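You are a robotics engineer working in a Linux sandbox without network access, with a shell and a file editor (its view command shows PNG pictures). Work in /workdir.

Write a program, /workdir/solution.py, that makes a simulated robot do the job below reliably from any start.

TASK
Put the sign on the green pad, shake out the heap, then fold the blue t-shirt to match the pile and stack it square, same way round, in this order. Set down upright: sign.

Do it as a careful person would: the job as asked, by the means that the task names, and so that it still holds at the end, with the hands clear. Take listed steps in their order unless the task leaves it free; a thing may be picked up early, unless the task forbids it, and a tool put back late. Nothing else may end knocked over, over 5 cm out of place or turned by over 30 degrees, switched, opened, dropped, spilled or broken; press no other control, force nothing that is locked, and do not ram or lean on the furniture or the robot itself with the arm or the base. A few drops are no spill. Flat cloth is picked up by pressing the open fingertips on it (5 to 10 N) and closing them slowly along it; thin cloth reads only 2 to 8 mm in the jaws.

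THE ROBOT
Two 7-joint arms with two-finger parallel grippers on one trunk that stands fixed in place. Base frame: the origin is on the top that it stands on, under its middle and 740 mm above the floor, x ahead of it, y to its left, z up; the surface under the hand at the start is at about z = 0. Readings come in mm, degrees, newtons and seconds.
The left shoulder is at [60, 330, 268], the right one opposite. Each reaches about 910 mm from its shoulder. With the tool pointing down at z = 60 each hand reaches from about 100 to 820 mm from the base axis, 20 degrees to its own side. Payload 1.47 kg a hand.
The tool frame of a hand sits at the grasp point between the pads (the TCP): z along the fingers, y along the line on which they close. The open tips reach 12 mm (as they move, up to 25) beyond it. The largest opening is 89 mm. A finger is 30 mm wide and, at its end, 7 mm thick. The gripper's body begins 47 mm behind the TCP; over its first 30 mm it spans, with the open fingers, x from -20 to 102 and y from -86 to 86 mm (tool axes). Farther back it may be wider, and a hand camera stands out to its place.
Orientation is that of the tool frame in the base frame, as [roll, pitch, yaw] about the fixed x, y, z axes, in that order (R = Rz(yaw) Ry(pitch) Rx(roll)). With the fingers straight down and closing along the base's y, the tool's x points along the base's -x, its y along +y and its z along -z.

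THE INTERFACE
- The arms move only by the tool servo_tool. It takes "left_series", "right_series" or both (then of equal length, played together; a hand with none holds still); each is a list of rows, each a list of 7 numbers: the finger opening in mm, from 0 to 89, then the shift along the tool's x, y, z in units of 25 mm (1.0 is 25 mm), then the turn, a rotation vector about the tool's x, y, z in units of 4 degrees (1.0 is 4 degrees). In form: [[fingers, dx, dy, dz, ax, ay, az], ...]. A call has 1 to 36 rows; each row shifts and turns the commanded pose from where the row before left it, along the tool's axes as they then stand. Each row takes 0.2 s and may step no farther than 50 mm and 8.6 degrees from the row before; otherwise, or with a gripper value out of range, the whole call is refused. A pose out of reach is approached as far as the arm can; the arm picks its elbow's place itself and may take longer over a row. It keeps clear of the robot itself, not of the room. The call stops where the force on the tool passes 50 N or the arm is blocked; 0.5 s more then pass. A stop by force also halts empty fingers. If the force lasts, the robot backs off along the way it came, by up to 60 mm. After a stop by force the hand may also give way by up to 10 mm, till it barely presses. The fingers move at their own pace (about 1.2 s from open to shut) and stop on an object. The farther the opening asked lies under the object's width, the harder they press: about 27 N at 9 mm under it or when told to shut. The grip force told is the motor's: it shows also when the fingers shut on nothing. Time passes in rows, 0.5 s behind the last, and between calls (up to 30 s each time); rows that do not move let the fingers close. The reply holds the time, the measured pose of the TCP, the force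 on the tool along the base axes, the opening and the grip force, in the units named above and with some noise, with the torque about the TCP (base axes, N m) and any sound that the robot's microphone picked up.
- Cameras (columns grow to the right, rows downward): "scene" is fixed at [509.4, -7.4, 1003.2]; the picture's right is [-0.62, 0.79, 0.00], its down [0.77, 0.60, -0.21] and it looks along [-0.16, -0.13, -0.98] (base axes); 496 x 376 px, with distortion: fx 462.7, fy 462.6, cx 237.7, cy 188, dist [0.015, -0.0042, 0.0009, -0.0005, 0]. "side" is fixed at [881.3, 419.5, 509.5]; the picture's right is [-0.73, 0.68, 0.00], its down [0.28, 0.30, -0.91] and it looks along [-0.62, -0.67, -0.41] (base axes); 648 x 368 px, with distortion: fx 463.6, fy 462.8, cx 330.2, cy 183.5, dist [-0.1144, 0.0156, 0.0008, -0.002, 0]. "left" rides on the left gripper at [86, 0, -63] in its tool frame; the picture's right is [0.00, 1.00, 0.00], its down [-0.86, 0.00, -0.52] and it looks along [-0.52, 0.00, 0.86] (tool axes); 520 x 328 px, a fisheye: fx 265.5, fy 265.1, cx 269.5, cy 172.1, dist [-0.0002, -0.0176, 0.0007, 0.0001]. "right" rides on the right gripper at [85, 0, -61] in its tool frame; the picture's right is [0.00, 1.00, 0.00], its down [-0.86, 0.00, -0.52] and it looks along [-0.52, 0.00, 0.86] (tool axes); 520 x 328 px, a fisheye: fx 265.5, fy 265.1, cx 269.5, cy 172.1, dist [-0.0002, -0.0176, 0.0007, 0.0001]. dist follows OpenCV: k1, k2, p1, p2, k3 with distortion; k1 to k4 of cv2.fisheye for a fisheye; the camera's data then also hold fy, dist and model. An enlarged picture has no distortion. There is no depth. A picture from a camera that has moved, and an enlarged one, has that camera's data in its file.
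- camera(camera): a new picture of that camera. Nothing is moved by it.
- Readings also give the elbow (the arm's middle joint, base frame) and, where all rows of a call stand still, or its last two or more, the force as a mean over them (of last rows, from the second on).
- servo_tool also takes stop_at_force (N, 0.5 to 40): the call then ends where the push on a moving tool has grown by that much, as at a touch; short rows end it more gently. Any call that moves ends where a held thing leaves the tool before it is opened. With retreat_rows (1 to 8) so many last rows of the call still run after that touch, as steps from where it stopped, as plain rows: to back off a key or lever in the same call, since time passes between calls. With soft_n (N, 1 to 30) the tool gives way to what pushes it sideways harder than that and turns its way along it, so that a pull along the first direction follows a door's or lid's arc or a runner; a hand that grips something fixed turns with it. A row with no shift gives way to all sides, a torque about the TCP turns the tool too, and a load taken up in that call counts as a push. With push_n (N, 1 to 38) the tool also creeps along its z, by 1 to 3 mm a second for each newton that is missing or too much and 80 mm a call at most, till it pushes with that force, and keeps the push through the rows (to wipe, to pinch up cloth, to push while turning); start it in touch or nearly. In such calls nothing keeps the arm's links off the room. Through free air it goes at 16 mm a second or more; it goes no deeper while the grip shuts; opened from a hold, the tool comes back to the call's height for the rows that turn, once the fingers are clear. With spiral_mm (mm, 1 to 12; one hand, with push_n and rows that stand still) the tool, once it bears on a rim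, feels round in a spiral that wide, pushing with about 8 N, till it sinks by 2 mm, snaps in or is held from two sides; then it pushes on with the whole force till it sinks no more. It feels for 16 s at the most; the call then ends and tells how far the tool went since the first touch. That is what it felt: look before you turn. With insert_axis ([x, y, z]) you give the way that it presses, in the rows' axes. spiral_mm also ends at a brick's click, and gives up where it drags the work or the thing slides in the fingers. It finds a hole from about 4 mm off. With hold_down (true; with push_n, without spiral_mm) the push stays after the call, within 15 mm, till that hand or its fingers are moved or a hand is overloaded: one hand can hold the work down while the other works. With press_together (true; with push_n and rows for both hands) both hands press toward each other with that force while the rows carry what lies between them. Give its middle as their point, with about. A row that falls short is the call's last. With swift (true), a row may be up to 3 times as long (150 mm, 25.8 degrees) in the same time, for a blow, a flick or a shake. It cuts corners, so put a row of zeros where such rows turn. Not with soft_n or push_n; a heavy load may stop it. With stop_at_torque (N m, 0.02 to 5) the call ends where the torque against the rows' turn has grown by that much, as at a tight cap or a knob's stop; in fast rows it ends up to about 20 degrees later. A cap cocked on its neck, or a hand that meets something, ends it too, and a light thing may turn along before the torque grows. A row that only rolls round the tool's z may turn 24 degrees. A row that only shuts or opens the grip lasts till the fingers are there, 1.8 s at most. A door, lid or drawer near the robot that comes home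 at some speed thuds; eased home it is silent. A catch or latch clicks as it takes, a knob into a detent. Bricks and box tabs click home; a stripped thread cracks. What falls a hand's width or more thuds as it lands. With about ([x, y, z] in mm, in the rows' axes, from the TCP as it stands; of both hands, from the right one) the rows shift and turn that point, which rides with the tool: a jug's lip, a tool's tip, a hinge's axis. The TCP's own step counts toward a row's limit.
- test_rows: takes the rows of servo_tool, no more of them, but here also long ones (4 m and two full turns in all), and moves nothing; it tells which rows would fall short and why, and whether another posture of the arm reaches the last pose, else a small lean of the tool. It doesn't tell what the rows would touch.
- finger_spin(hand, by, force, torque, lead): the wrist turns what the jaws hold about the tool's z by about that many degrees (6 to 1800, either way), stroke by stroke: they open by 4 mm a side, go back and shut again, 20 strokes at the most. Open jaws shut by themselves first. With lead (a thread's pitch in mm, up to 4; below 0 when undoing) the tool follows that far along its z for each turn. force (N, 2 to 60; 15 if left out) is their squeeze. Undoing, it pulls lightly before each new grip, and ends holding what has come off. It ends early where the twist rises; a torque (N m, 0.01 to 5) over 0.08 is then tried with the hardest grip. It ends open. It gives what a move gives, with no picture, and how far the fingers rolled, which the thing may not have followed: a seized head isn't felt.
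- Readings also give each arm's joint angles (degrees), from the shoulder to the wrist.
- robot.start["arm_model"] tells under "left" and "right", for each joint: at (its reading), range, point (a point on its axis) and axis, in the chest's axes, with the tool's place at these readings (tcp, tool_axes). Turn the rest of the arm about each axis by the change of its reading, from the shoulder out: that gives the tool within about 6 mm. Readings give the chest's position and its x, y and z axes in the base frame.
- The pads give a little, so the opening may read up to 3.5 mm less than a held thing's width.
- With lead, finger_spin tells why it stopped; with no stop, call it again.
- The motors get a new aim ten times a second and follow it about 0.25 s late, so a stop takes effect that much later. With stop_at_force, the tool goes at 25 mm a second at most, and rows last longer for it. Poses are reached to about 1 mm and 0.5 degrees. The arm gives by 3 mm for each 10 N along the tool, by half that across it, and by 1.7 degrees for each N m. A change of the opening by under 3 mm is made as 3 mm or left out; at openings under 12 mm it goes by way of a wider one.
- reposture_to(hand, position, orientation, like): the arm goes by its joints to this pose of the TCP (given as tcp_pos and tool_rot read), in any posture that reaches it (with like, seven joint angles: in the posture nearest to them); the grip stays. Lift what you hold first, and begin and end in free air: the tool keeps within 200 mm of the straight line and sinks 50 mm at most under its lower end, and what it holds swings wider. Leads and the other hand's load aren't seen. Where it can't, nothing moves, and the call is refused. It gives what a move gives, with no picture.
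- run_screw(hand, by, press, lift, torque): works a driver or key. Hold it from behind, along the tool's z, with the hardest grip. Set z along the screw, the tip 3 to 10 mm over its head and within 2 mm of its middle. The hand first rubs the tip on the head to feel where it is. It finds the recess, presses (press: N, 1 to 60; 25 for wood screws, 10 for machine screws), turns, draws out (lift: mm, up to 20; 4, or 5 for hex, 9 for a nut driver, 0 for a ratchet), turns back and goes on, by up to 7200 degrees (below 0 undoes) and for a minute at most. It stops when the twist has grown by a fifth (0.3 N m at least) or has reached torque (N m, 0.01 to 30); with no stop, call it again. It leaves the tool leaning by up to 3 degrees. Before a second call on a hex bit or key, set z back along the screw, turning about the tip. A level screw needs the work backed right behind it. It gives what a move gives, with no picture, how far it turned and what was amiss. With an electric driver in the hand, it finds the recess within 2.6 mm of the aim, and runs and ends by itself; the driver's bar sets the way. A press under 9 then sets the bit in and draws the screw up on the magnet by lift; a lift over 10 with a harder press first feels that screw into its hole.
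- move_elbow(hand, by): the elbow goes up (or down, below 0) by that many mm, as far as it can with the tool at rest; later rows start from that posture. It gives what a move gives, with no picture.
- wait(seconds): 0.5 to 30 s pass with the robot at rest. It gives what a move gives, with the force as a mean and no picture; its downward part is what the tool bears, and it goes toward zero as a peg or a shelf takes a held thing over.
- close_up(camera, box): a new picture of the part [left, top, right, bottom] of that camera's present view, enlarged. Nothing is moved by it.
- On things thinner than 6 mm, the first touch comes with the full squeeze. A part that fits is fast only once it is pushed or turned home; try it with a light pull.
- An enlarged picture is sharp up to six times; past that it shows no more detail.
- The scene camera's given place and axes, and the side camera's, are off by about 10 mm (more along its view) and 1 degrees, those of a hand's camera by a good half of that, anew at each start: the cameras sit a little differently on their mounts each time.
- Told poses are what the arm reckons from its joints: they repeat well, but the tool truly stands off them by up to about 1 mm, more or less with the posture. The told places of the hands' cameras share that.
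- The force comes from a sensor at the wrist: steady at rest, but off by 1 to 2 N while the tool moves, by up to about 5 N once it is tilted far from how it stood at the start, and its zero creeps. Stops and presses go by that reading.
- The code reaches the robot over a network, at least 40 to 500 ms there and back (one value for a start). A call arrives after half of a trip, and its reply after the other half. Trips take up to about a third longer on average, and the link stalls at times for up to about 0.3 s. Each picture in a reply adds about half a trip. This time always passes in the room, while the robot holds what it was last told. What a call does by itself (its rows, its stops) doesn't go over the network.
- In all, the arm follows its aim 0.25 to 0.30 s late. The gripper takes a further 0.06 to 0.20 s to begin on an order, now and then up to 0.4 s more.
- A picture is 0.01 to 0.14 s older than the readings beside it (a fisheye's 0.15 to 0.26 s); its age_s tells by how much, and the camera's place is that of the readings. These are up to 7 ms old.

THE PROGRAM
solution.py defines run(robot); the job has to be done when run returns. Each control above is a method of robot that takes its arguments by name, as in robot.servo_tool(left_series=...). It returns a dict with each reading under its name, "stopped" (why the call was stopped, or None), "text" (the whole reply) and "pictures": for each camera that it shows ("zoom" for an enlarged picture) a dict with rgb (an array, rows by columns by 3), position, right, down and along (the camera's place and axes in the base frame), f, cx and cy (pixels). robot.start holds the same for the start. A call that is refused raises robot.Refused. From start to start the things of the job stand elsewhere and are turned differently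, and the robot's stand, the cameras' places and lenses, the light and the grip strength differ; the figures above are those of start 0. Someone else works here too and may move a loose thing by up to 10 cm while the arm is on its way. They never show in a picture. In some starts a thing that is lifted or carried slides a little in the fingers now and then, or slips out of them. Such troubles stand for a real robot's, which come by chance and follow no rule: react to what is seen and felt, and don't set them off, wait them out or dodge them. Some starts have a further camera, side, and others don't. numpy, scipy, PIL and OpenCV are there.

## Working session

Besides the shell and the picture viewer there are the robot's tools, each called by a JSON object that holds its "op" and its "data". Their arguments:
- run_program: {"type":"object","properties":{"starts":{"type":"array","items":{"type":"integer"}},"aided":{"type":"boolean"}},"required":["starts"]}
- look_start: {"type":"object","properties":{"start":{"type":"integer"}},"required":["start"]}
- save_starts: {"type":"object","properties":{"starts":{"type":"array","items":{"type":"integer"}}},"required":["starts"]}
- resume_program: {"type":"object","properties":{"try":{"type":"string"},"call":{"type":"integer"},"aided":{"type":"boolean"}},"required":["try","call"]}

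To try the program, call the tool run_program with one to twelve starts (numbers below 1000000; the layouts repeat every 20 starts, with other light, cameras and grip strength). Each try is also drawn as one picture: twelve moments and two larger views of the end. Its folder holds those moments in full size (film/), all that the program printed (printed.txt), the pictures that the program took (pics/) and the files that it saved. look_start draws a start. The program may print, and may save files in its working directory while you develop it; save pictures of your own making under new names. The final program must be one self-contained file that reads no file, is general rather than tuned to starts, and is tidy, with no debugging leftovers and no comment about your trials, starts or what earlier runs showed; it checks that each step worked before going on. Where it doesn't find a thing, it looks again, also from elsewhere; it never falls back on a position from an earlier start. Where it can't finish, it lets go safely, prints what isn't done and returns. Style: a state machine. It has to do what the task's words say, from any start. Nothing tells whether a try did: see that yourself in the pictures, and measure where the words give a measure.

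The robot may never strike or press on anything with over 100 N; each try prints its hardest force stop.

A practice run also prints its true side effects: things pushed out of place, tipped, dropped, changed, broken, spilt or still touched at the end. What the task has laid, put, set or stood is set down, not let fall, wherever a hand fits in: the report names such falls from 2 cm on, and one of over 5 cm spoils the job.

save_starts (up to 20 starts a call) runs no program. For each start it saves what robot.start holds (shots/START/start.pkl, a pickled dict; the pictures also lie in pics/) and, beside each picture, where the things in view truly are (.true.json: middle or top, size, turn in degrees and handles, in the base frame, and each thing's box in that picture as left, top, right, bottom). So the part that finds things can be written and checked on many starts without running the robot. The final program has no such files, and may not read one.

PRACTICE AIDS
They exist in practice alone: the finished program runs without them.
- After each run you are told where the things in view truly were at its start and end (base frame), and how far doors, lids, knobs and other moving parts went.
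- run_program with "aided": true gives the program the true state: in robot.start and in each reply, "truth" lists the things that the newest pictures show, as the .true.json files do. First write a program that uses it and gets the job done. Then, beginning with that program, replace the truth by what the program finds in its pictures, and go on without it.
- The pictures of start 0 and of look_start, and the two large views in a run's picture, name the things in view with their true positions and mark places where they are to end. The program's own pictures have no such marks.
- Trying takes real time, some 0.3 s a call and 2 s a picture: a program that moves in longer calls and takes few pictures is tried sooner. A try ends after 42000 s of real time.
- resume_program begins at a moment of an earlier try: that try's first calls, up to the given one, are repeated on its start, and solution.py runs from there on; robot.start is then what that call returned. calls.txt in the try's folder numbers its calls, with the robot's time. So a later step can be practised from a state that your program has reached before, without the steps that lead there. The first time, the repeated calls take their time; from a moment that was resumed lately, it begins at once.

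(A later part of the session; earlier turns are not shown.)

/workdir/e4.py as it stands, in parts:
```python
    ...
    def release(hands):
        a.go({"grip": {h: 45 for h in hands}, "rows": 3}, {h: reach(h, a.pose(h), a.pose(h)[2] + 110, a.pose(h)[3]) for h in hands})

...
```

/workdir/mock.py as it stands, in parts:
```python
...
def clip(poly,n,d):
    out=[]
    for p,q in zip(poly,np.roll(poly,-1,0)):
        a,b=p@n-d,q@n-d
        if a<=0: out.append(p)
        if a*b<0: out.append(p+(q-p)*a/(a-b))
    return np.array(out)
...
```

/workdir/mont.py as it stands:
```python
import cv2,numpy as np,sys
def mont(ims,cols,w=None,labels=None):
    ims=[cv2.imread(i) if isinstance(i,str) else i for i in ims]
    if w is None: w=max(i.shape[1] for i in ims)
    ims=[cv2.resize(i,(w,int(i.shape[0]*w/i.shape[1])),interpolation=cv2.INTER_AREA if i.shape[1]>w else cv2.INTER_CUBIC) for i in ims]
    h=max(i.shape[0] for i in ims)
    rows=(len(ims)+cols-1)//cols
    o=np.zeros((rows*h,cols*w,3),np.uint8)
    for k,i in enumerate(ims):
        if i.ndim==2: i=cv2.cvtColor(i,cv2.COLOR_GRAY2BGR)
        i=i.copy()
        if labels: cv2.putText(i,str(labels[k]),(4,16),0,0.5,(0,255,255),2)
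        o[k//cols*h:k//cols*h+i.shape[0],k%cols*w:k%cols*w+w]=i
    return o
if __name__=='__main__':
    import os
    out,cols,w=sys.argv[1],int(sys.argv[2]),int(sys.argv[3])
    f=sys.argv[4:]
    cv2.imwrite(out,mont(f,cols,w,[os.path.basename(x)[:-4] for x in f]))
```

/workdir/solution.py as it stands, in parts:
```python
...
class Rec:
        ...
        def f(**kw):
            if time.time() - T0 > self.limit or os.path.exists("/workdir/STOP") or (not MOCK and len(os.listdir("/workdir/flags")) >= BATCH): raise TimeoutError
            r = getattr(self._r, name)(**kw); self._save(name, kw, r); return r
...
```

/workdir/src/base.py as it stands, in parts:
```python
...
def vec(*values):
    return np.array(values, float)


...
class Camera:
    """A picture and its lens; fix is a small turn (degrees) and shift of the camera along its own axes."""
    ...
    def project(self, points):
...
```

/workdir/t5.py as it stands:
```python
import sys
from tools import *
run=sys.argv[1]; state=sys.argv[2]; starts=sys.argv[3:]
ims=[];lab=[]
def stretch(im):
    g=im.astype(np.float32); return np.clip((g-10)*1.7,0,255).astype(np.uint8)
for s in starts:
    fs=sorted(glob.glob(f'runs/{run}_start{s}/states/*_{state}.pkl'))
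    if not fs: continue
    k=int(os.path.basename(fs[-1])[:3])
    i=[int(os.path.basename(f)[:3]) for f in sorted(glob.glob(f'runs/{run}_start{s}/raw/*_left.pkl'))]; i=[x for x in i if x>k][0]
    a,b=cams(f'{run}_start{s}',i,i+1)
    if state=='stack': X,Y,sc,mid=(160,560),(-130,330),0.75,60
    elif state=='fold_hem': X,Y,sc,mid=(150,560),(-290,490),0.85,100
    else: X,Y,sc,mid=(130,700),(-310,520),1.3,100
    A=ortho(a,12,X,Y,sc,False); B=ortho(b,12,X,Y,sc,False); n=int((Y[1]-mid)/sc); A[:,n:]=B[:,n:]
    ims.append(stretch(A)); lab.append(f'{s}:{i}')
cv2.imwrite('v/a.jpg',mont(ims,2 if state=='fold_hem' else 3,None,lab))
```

View /workdir/v/a.jpg

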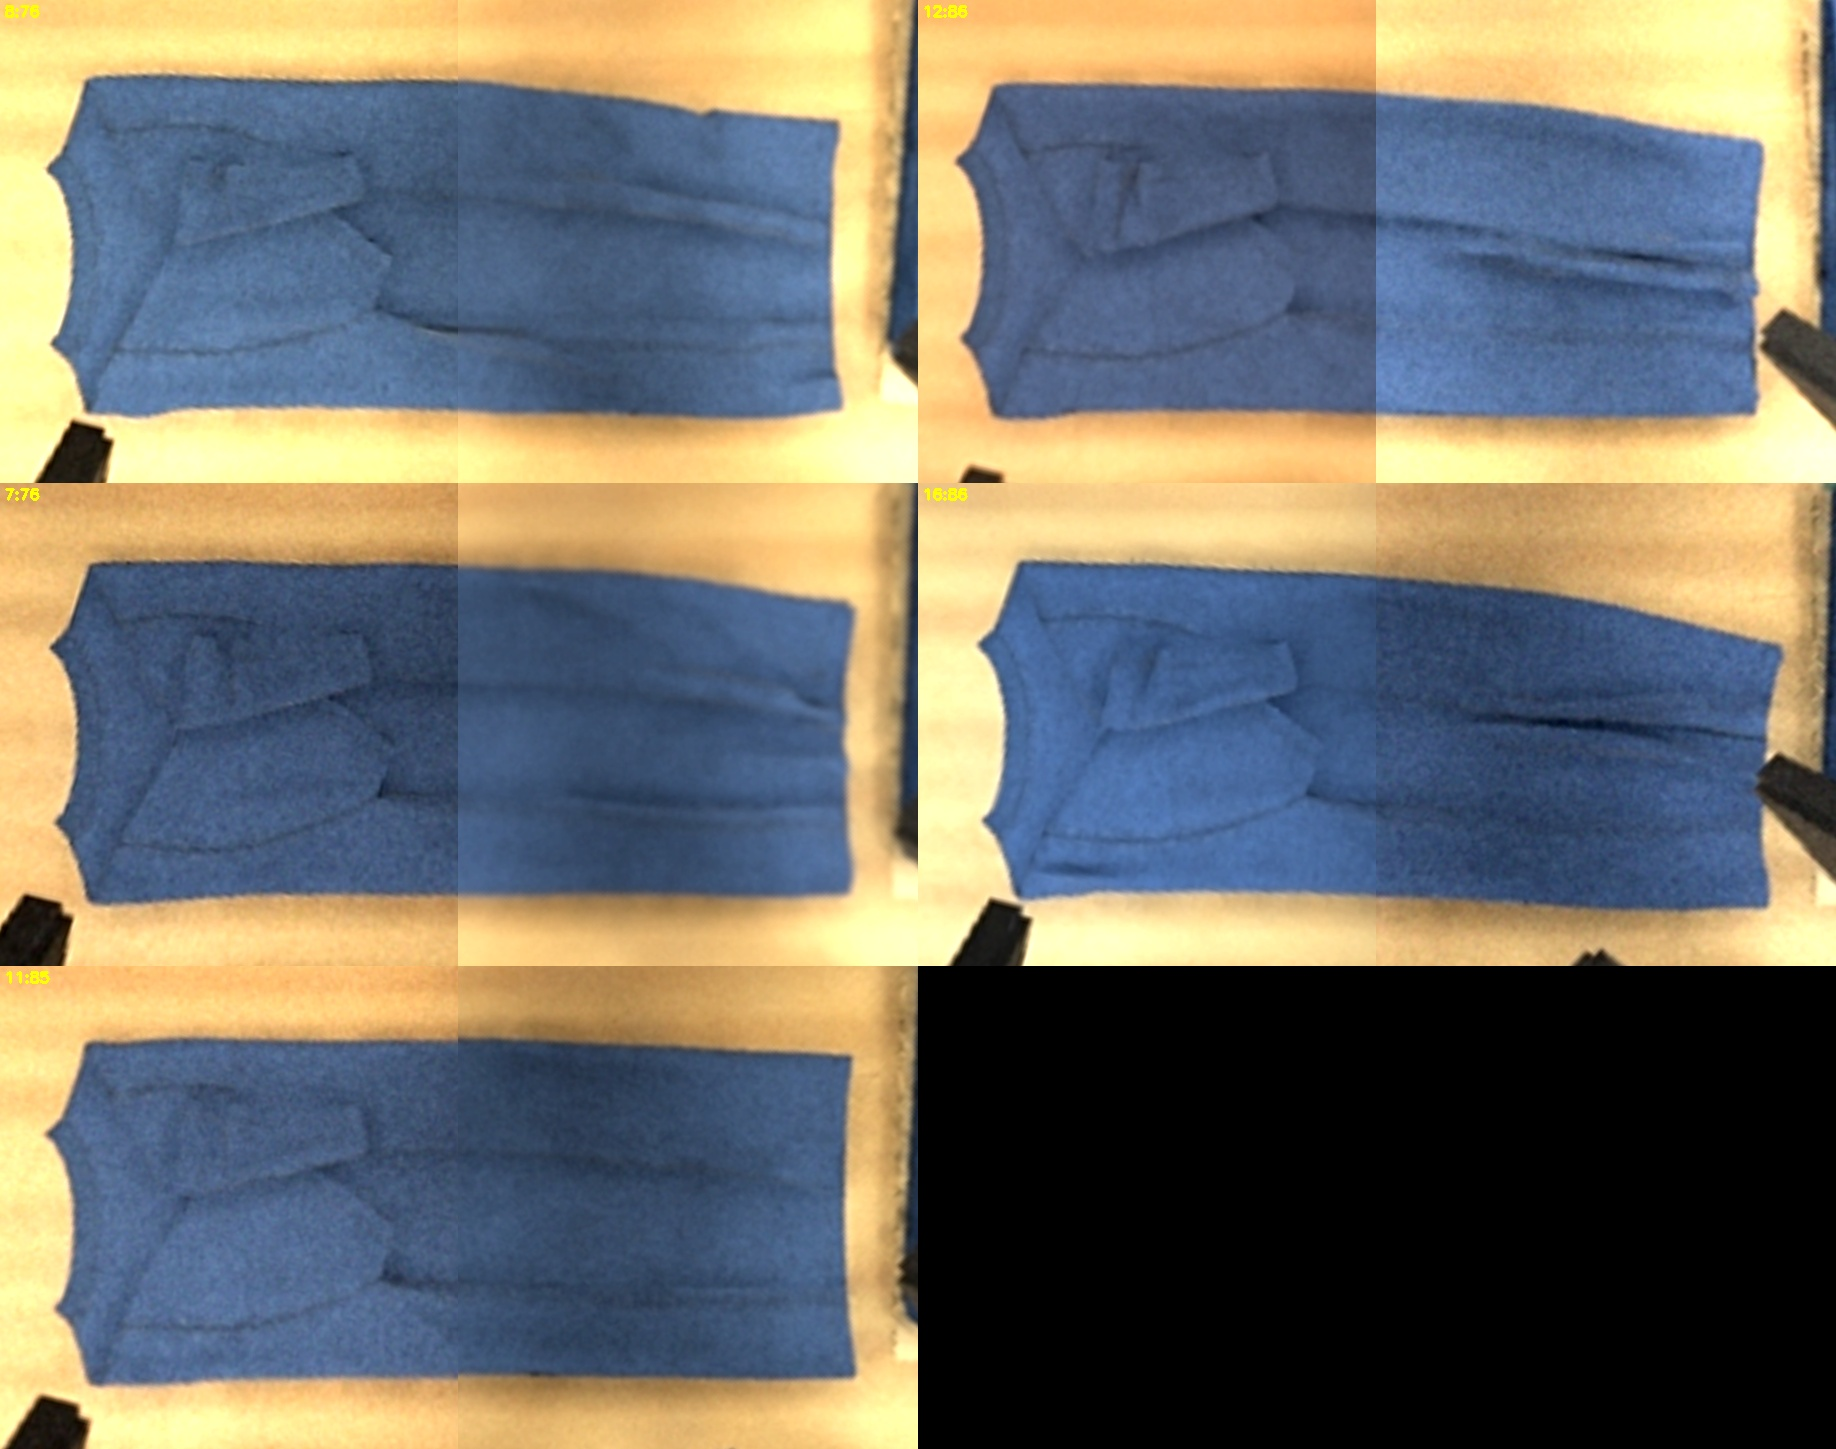

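View /workdir/v/b.jpg

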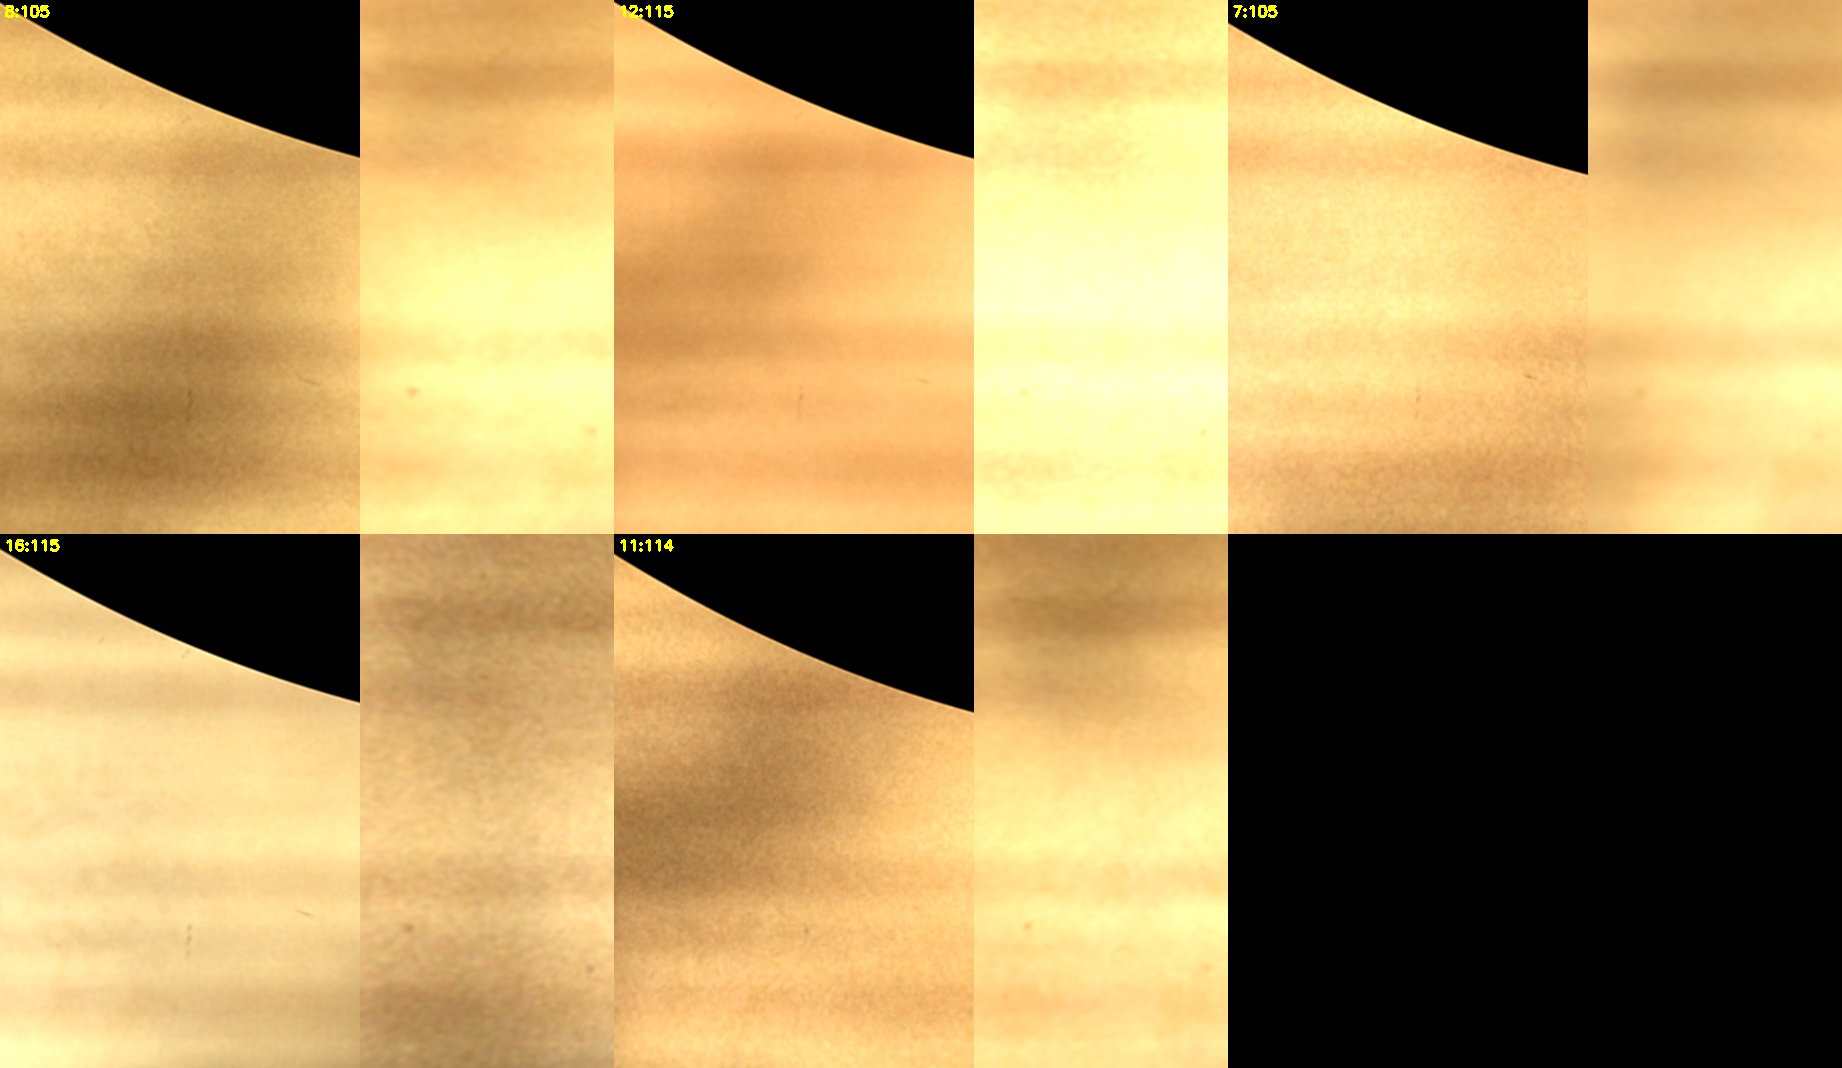

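```bash
cd /workdir; sed -i "s/states\/\*_{state}.pkl/states\/???_{state}.pkl/" t5.py; python3 t5.py 016 stack 8 12 7 16 11; for s in 8 12 7 16 11; do echo "-- $s"; sed -n '/== fold_hem 1/,/== check_stack/p' runs/016_start$s/log.txt | grep "^ #" | grep -v look_from | cut -c1-200 | head -7; done
```

```text
-- 8
 #78 pinch real 4046 t=165.1  | l [440, -204, 5, -12, 0, 0] F[-0.1, -0.3, 1.0] w40.4 | r [233, -208, 6, -2, 0, 0] F[0.0, -0.1, 0.7] w39.6
 #79 pinch real 4314 t=168.4  | l [441, -204, 4, -12, 0, 0] F[0.3, 1.2, 6.2] w6.8 | r [234, -207, 4, -2, 0, 0] F[0.5, 0.9, 5.8] w3.6
 #80 carry real 4515 t=171.4  | l [443, -219, 336, -12, 9, -13] F[-0.2, 0.4, 0.1] w4.0 | r [232, -210, 338, -2, 0, 0] F[0.4, 0.3, -0.4] w3.6
 #82 carry real 4692 t=175.7  | l [456, 153, 22, -12, 0, 0] F[-0.2, -0.7, 1.0] w4.0 | r [244, 159, 22, -2, 0, 0] F[0.6, -0.3, 1.1] w3.6
 #83 let_go real 4810 t=178.7  | l [459, 212, 105, -12, 0, 0] F[0.3, -0.3, 0.6] w36.0 | r [246, 219, 103, -2, 0, 0] F[-0.1, -0.4, 0.4] w35.6
 #89 pinch real 4905 t=188.8  | l [236, 230, 7, -2, 0, 0] F[-0.3, -0.5, 1.6] w62.4 | r [477, 220, 4, 8, 0, 0] F[0.3, -0.2, 1.1] w62.0
 #90 pinch real 5171 t=193.4  | l [238, 230, 9, -2, 0, 0] F[-0.2, -0.4, 7.4] w6.4 | r [478, 221, 7, 8, 0, 0] F[1.5, -0.4, 8.0] w6.8
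-- 12
 #88 pinch real 4723 t=205.5  | l [435, -215, 4, -12, 0, 0] F[0.3, -0.4, 1.0] w40.1 | r [226, -212, 4, -2, 0, 0] F[-0.5, -0.3, 1.9] w40.1
 #89 pinch real 4850 t=209.1  | l [437, -215, 3, -12, 0, 0] F[-0.1, 1.7, 6.0] w4.1 | r [228, -212, 4, -2, 0, 0] F[-0.6, 1.4, 6.0] w4.1
 #90 carry real 4969 t=212.4  | l [438, -226, 337, -12, 9, -13] F[0.1, -0.2, -1.2] w4.1 | r [224, -218, 338, -2, 0, 0] F[0.2, -0.1, -0.7] w4.1
 #92 carry real 5211 t=217.7  | l [454, 165, 21, -12, 0, 0] F[0.0, -0.5, 0.0] w4.1 | r [239, 172, 22, -2, 0, 0] F[0.2, -0.5, 0.3] w4.1
 #93 let_go real 5348 t=221.1  | l [457, 226, 94, -12, 0, 0] F[0.3, -0.1, -0.7] w36.0 | r [241, 232, 95, -2, 0, 0] F[-0.2, -0.3, -0.3] w36.0
 #99 pinch real 5444 t=234.5  | l [236, 236, 6, -2, 0, -3] F[0.3, -0.3, -0.1] w84.0 | r [476, 235, 6, 9, 0, -3] F[-0.2, -0.2, -0.4] w83.6
 #100 pinch real 5728 t=240.4  | l [238, 236, 8, -1, 0, -4] F[1.5, -1.5, 7.2] w10.9 | r [479, 235, 4, 9, 0, -3] F[-0.3, -2.1, 8.6] w7.5
-- 7
 #78 pinch real 3739 t=161.8  | l [446, -222, 6, -11, 0, 0] F[0.4, 0.2, 0.4] w40.0 | r [238, -222, 6, -1, 0, 0] F[-0.5, 0.0, 0.5] w40.5
 #79 pinch real 3883 t=165.1  | l [447, -223, 4, -11, 0, 0] F[0.2, 1.0, 5.7] w4.3 | r [240, -220, 4, -1, 0, 1] F[-0.8, 0.5, 6.1] w4.8
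 #80 carry real 4108 t=168.2  | l [449, -232, 335, -11, 10, -15] F[0.2, 0.3, -1.5] w4.3 | r [237, -228, 339, -1, 0, 0] F[-0.5, 0.4, -0.3] w4.3
 #82 carry real 4403 t=172.6  | l [453, 153, 20, -11, 0, 0] F[-0.1, -0.4, 0.7] w4.3 | r [244, 156, 21, -1, 0, 0] F[-0.3, -0.1, 0.6] w4.8
 #83 let_go real 4584 t=175.7  | l [455, 213, 99, -11, 0, 0] F[0.3, 0.2, -0.4] w36.4 | r [245, 216, 98, -1, 0, 0] F[-0.3, 0.2, -0.2] w35.6
 #89 pinch real 4652 t=186.3  | l [231, 225, 6, 1, 0, -3] F[0.1, 0.2, 0.1] w66.4 | r [477, 230, 11, 11, 0, -3] F[-0.3, 0.4, 0.3] w65.7
 #90 pinch real 4899 t=191.9  | l [233, 225, 7, 2, 0, -3] F[0.4, -0.9, 8.8] w9.7 | r [478, 230, 5, 12, 1, -3] F[0.6, -0.9, 8.1] w8.4
-- 16
 #88 pinch real 3974 t=197.0  | l [425, -195, 6, -14, 0, 0] F[0.0, -0.4, 0.5] w40.0 | r [218, -216, 7, -4, 0, 0] F[-0.2, 0.0, 0.9] w39.6
 #89 pinch real 4500 t=204.4  | l [426, -197, 5, -14, 0, 0] F[-0.5, 0.3, 5.8] w4.4 | r [219, -215, 4, -4, 0, 0] F[0.5, 0.2, 6.0] w4.0
 #90 carry real 4633 t=207.7  | l [428, -222, 335, -14, 8, -11] F[-0.3, -0.4, -0.9] w4.0 | r [216, -208, 338, -4, 0, 0] F[0.3, 0.2, -0.5] w3.5
 #92 carry real 4796 t=212.3  | l [450, 111, 22, -14, 0, 0] F[-0.5, -1.1, 0.7] w4.0 | r [237, 123, 22, -3, 0, 0] F[0.3, 0.1, 0.4] w3.5
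 #93 let_go real 4940 t=217.0  | l [455, 187, 96, -14, 0, 0] F[-0.2, -0.4, -0.3] w36.7 | r [242, 198, 95, -3, 0, 0] F[0.2, 0.2, -0.2] w35.6
 #99 pinch real 5034 t=227.7  | l [250, 220, 7, -8, 0, 0] F[-0.4, -0.4, -0.3] w77.2 | r [504, 196, 4, 3, 0, 0] F[0.4, 0.0, 0.1] w77.7
 #100 pinch real 5330 t=233.1  | l [253, 217, 6, -7, 0, 0] F[0.1, -0.8, 9.0] w8.4 | r [506, 197, 5, 3, 0, 0] F[-0.7, -1.8, 9.1] w6.8
-- 11
 #87 pinch real 4579 t=192.6  | l [456, -220, 3, -10, 0, 0] F[1.2, 0.3, 7.3] w40.4 | r [245, -221, 6, 0, 0, 0] F[-0.1, 0.1, 0.4] w39.2
 #88 pinch real 4700 t=196.0  | l [456, -220, 4, -10, 0, 0] F[0.1, 1.2, 6.4] w3.2 | r [247, -220, 3, 0, 0, 0] F[0.9, 1.3, 5.4] w4.4
 #89 carry real 4813 t=199.2  | l [457, -230, 336, -10, 11, -15] F[-0.4, 0.5, -0.4] w3.2 | r [245, -228, 338, 0, 0, 0] F[0.2, 0.7, 0.0] w4.4
 #91 carry real 5005 t=204.3  | l [460, 175, 23, -10, 0, 0] F[-0.5, -0.5, 1.1] w3.6 | r [246, 175, 21, 0, 0, 0] F[-0.1, 0.2, 0.5] w4.4
 #92 let_go real 5165 t=207.6  | l [460, 234, 101, -10, 0, 0] F[-0.1, 0.1, -0.1] w35.2 | r [247, 235, 99, 0, 0, 0] F[0.0, 0.7, 0.3] w35.6
 #98 pinch real 5343 t=219.2  | l [234, 234, 7, 4, 0, -3] F[-0.5, 0.0, 1.1] w55.5 | r [467, 246, 6, 14, 0, -3] F[-0.5, 0.3, 0.1] w55.5
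 #99 pinch real 5592 t=223.8  | l [237, 234, 9, 4, 1, -3] F[1.3, -2.1, 8.9] w7.6 | r [468, 247, 3, 13, 0, -3] F[-0.2, -1.4, 7.4] w6.8
```

View /workdir/v/a.jpg

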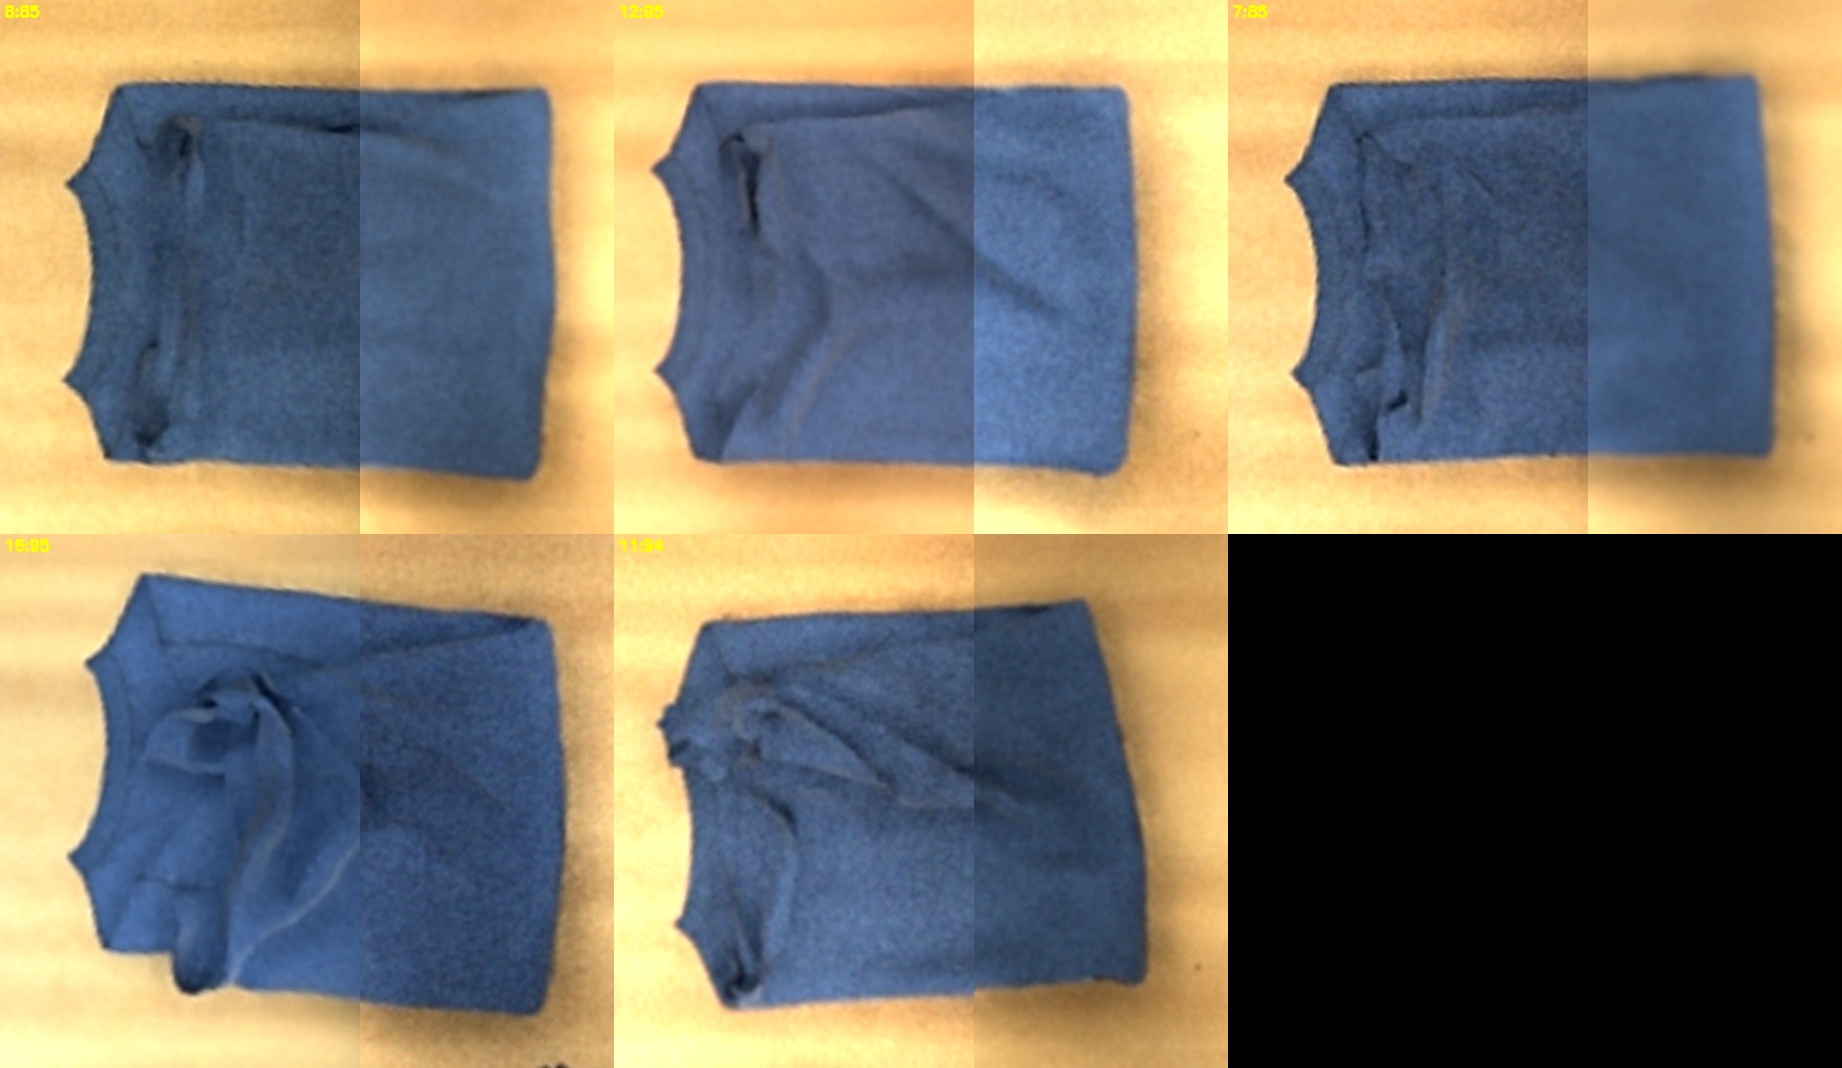

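```bash
cd /workdir
cat > t6.py <<'EOF'
from tools import *
ims=[];lab=[]
def plane(c,o,u,v,U,Vv,s=1.0):
    a=np.arange(U[0],U[1],s); b=np.arange(Vv[1],Vv[0],-s); A,B=np.meshgrid(a,b)
    uv=c.project(o+A[...,None]*u+B[...,None]*v).astype(np.float32)
    im=cv2.remap(np.ascontiguousarray(c.rgb[...,::-1]),uv[...,0],uv[...,1],cv2.INTER_CUBIC)
    im=np.clip(im.astype(np.float32)*1.6,0,255).astype(np.uint8)
    for z in range(0,int(Vv[1]),50): y=int((Vv[1]-z)/s); cv2.line(im,(0,y),(25,y),(0,255,255),1); cv2.putText(im,str(z),(28,y+4),0,.4,(0,255,255),1)
    return im
for s,i in((8,93),(7,93),(12,103)):
    c=Camera(pickle.load(open(f'runs/016_start{s}/raw/{i:03d}_side.pkl','rb'))); print(s,c.pos)
    ims.append(plane(c,vec(355,25,0),vec(1,0,0),vec(0,0,1),(-200,200),(20,460))); lab.append(f'{s}:{i}')
for s,i in((8,95),(7,95),(12,105)):
    c=Camera(pickle.load(open(f'runs/016_start{s}/raw/{i:03d}_side.pkl','rb')))
    ims.append(plane(c,vec(562,-417,0),vec(0,1,0),vec(0,0,1),(-200,200),(0,440))); lab.append(f'{s}:{i}')
for s,i in((8,102),(7,102),(12,112)):
    c=Camera(pickle.load(open(f'runs/016_start{s}/raw/{i:03d}_side.pkl','rb')))
    u,v=c.project(vec(390,-420,60)); im=cv2.warpAffine(np.ascontiguousarray(c.rgb[...,::-1]),np.float32([[1,0,130-u],[0,1,90-v]]),(260,180))
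    ims.append(np.clip(im*1.5,0,255).astype(np.uint8)); lab.append(f'{s}:{i}')
cv2.imwrite('v/a.jpg',mont(ims,3,560,lab))
EOF
python3 t6.py
```

```text
8 [1041.5 -576.1  504.4]
7 [937.3 378.  531.8]
12 [1182.9 -161.4  419. ]
```

View /workdir/v/a.jpg

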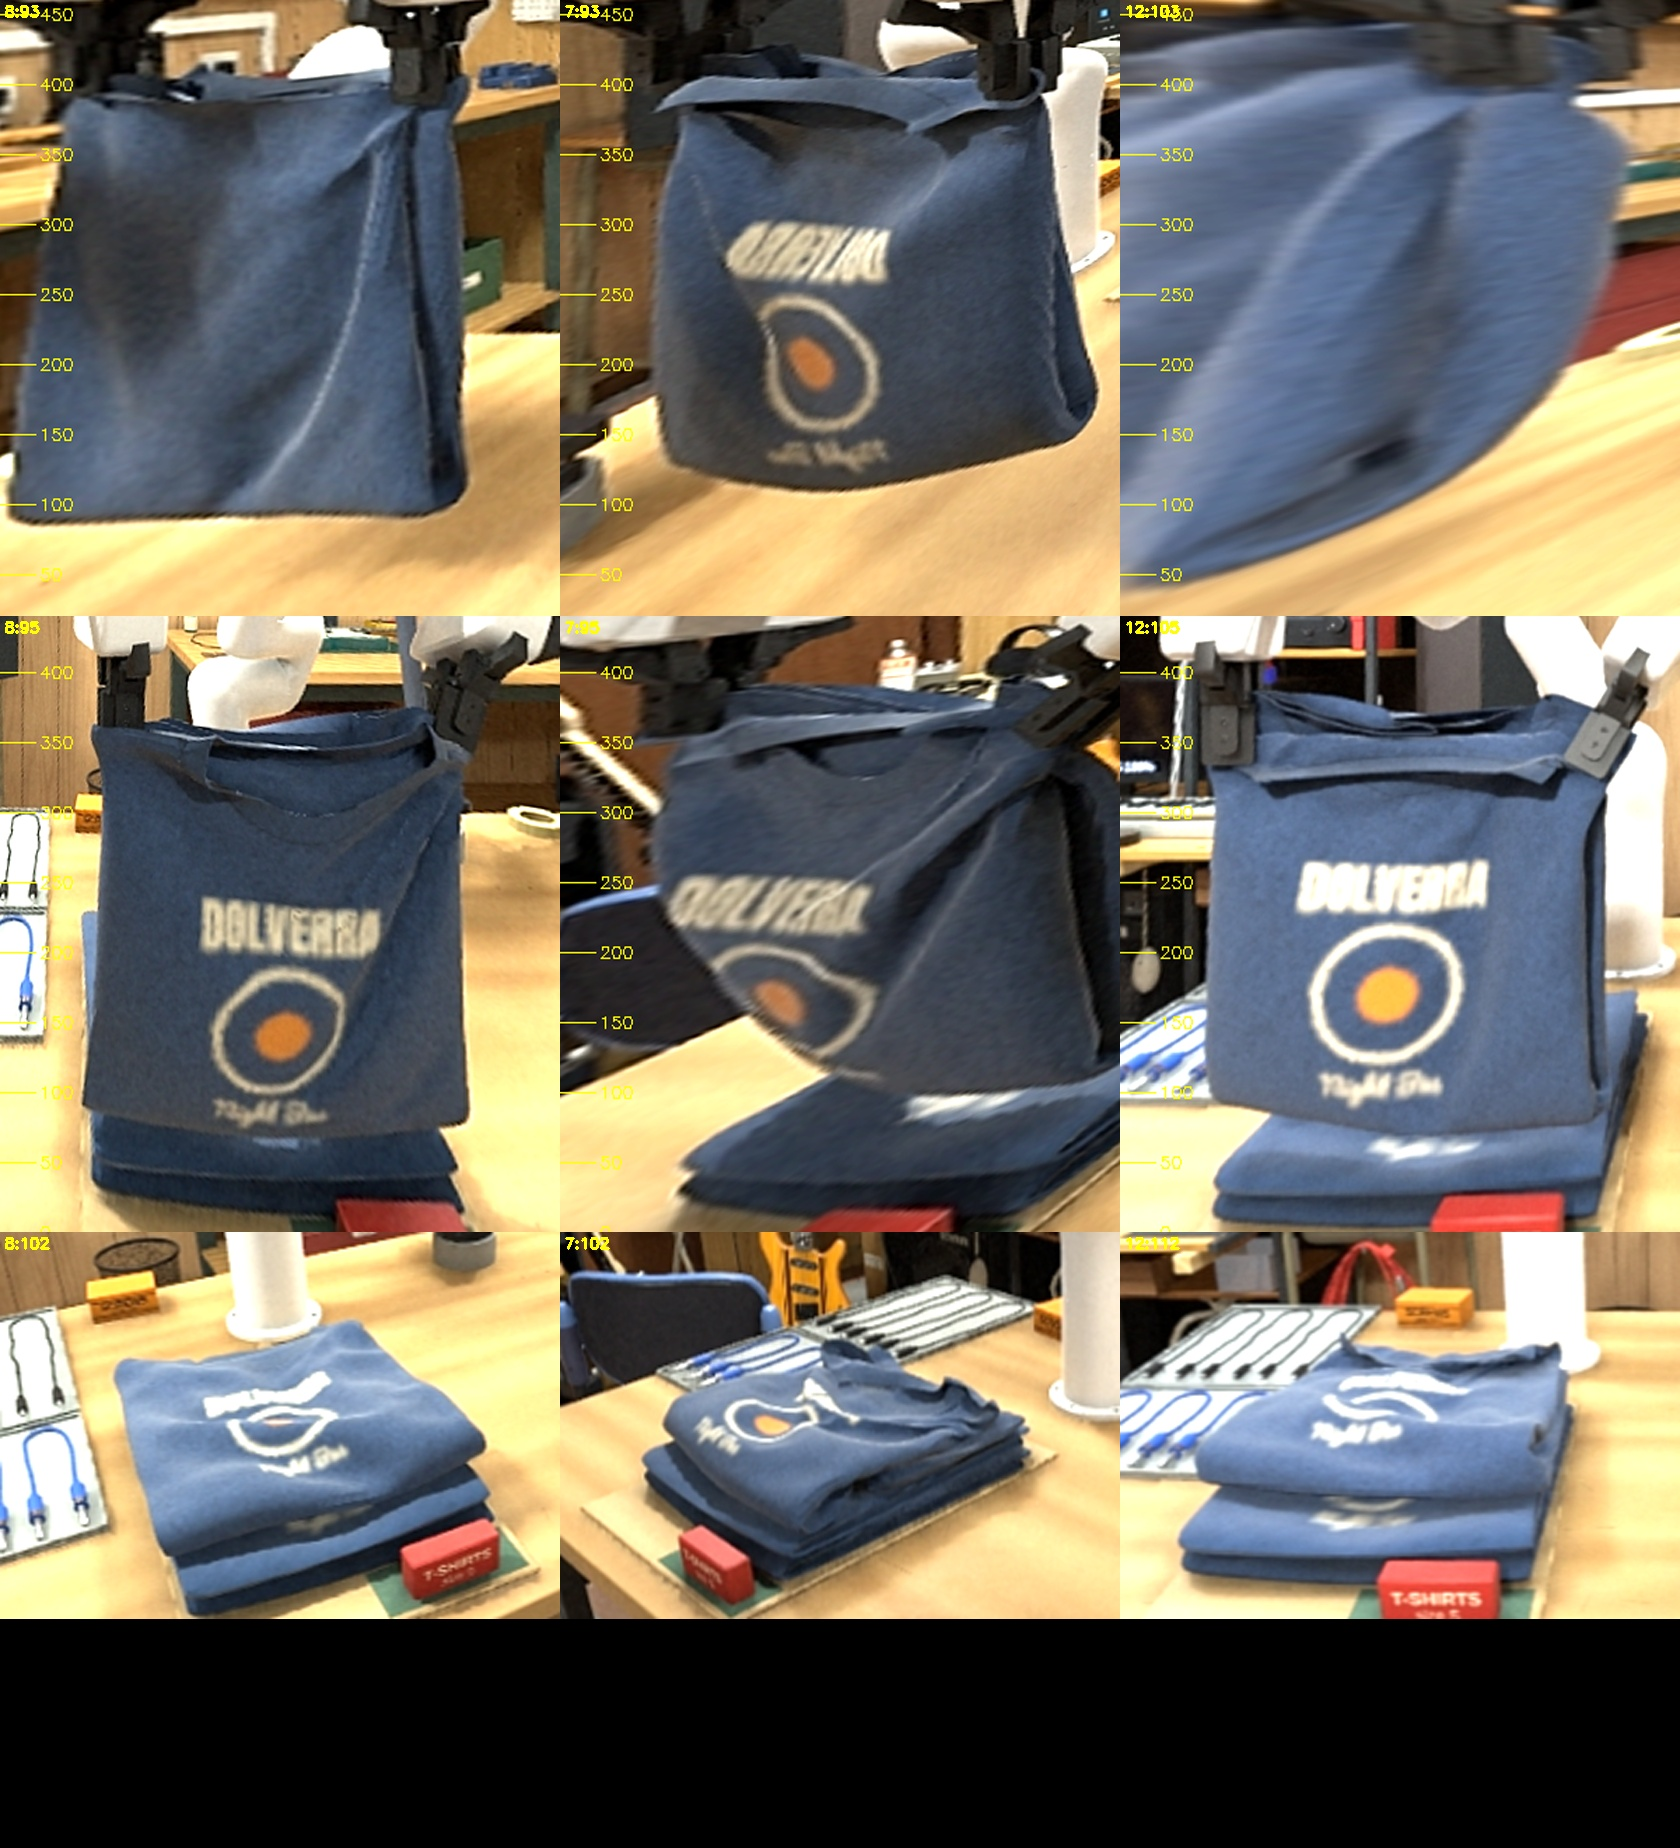

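```bash
cd /workdir
python3 - <<'EOF'
import pickle,cv2,glob
from mont import mont
S=pickle.load(open('/workdir/shots/0/start.pkl','rb'))
for h in('left','right'):
    m=S['arm_model'][h]; print(h, m if not isinstance(m,dict) else {k:v for k,v in m.items() if k!='joints'}); 
    for j in (m.get('joints') or []): print('  ',j)
fs=sorted(glob.glob('/workdir/runs/016_start4/seen/*.png'))[1:]+sorted(glob.glob('/workdir/runs/016_start8/seen/*.png'))[1:5]
cv2.imwrite('v/a.jpg',mont(fs,4,450,[f[-20:-4] for f in fs]))
EOF
```

```text
left {'at': [36.8, -14.16, 0.49, 120.33, 0.06, 73.77, -142.67], 'range': [[-175.0, 175.0], [-116.0, 118.0], [-175.0, 175.0], [-3.0, 181.0], [-175.0, 175.0], [-95.0, 178.0], [-175.0, 175.0]], 'point': [[60.0, 330.0, 0.0], [60.0, 330.0, 0.0], [2.6, 372.9, 284.1], [43.1, 342.1, 297.0], [322.1, 129.8, 276.0], [322.1, 129.8, 276.0], [382.7, 83.9, 179.1]], 'axis': [[0.0, 0.0, -1.0], [0.599, 0.8008, 0.0], [0.1959, -0.1465, -0.9696], [0.6056, 0.7958, 0.0021], [-0.7647, 0.5811, 0.2786], [0.6053, 0.796, 0.0011], [-0.0014, -0.0003, 1.0]], 'slides': [False, False, False, False, False, False, False], 'tcp': [382.9, 83.9, 29.3], 'tool_axes': [[-1.0, -0.0013, -0.0014], [-0.0013, 1.0, 0.0003], [0.0014, 0.0003, -1.0]]}
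right {'at': [61.63, -40.25, -24.63, 126.36, -15.59, 91.06, -137.95], 'range': [[-175.0, 175.0], [-116.0, 118.0], [-175.0, 175.0], [-3.0, 181.0], [-175.0, 175.0], [-95.0, 178.0], [-175.0, 175.0]], 'point': [[60.0, -330.0, 0.0], [60.0, -330.0, 0.0], [-29.9, -496.6, 223.7], [6.6, -474.9, 254.5], [273.9, -262.2, 336.1], [273.9, -262.2, 336.1], [330.4, -211.2, 239.2]], 'axis': [[0.0, 0.0, 1.0], [-0.8799, 0.4751, 0.0], [-0.307, -0.5685, 0.7633], [-0.6487, 0.7118, 0.2693], [0.7428, 0.6692, 0.0203], [-0.6694, 0.7429, 0.0006], [0.0009, 0.0017, -1.0]], 'slides': [False, False, False, False, False, False, False], 'tcp': [330.6, -210.9, 89.4], 'tool_axes': [[-1.0, 0.0005, -0.0009], [0.0005, 1.0, 0.0017], [0.0009, 0.0017, -1.0]]}
```

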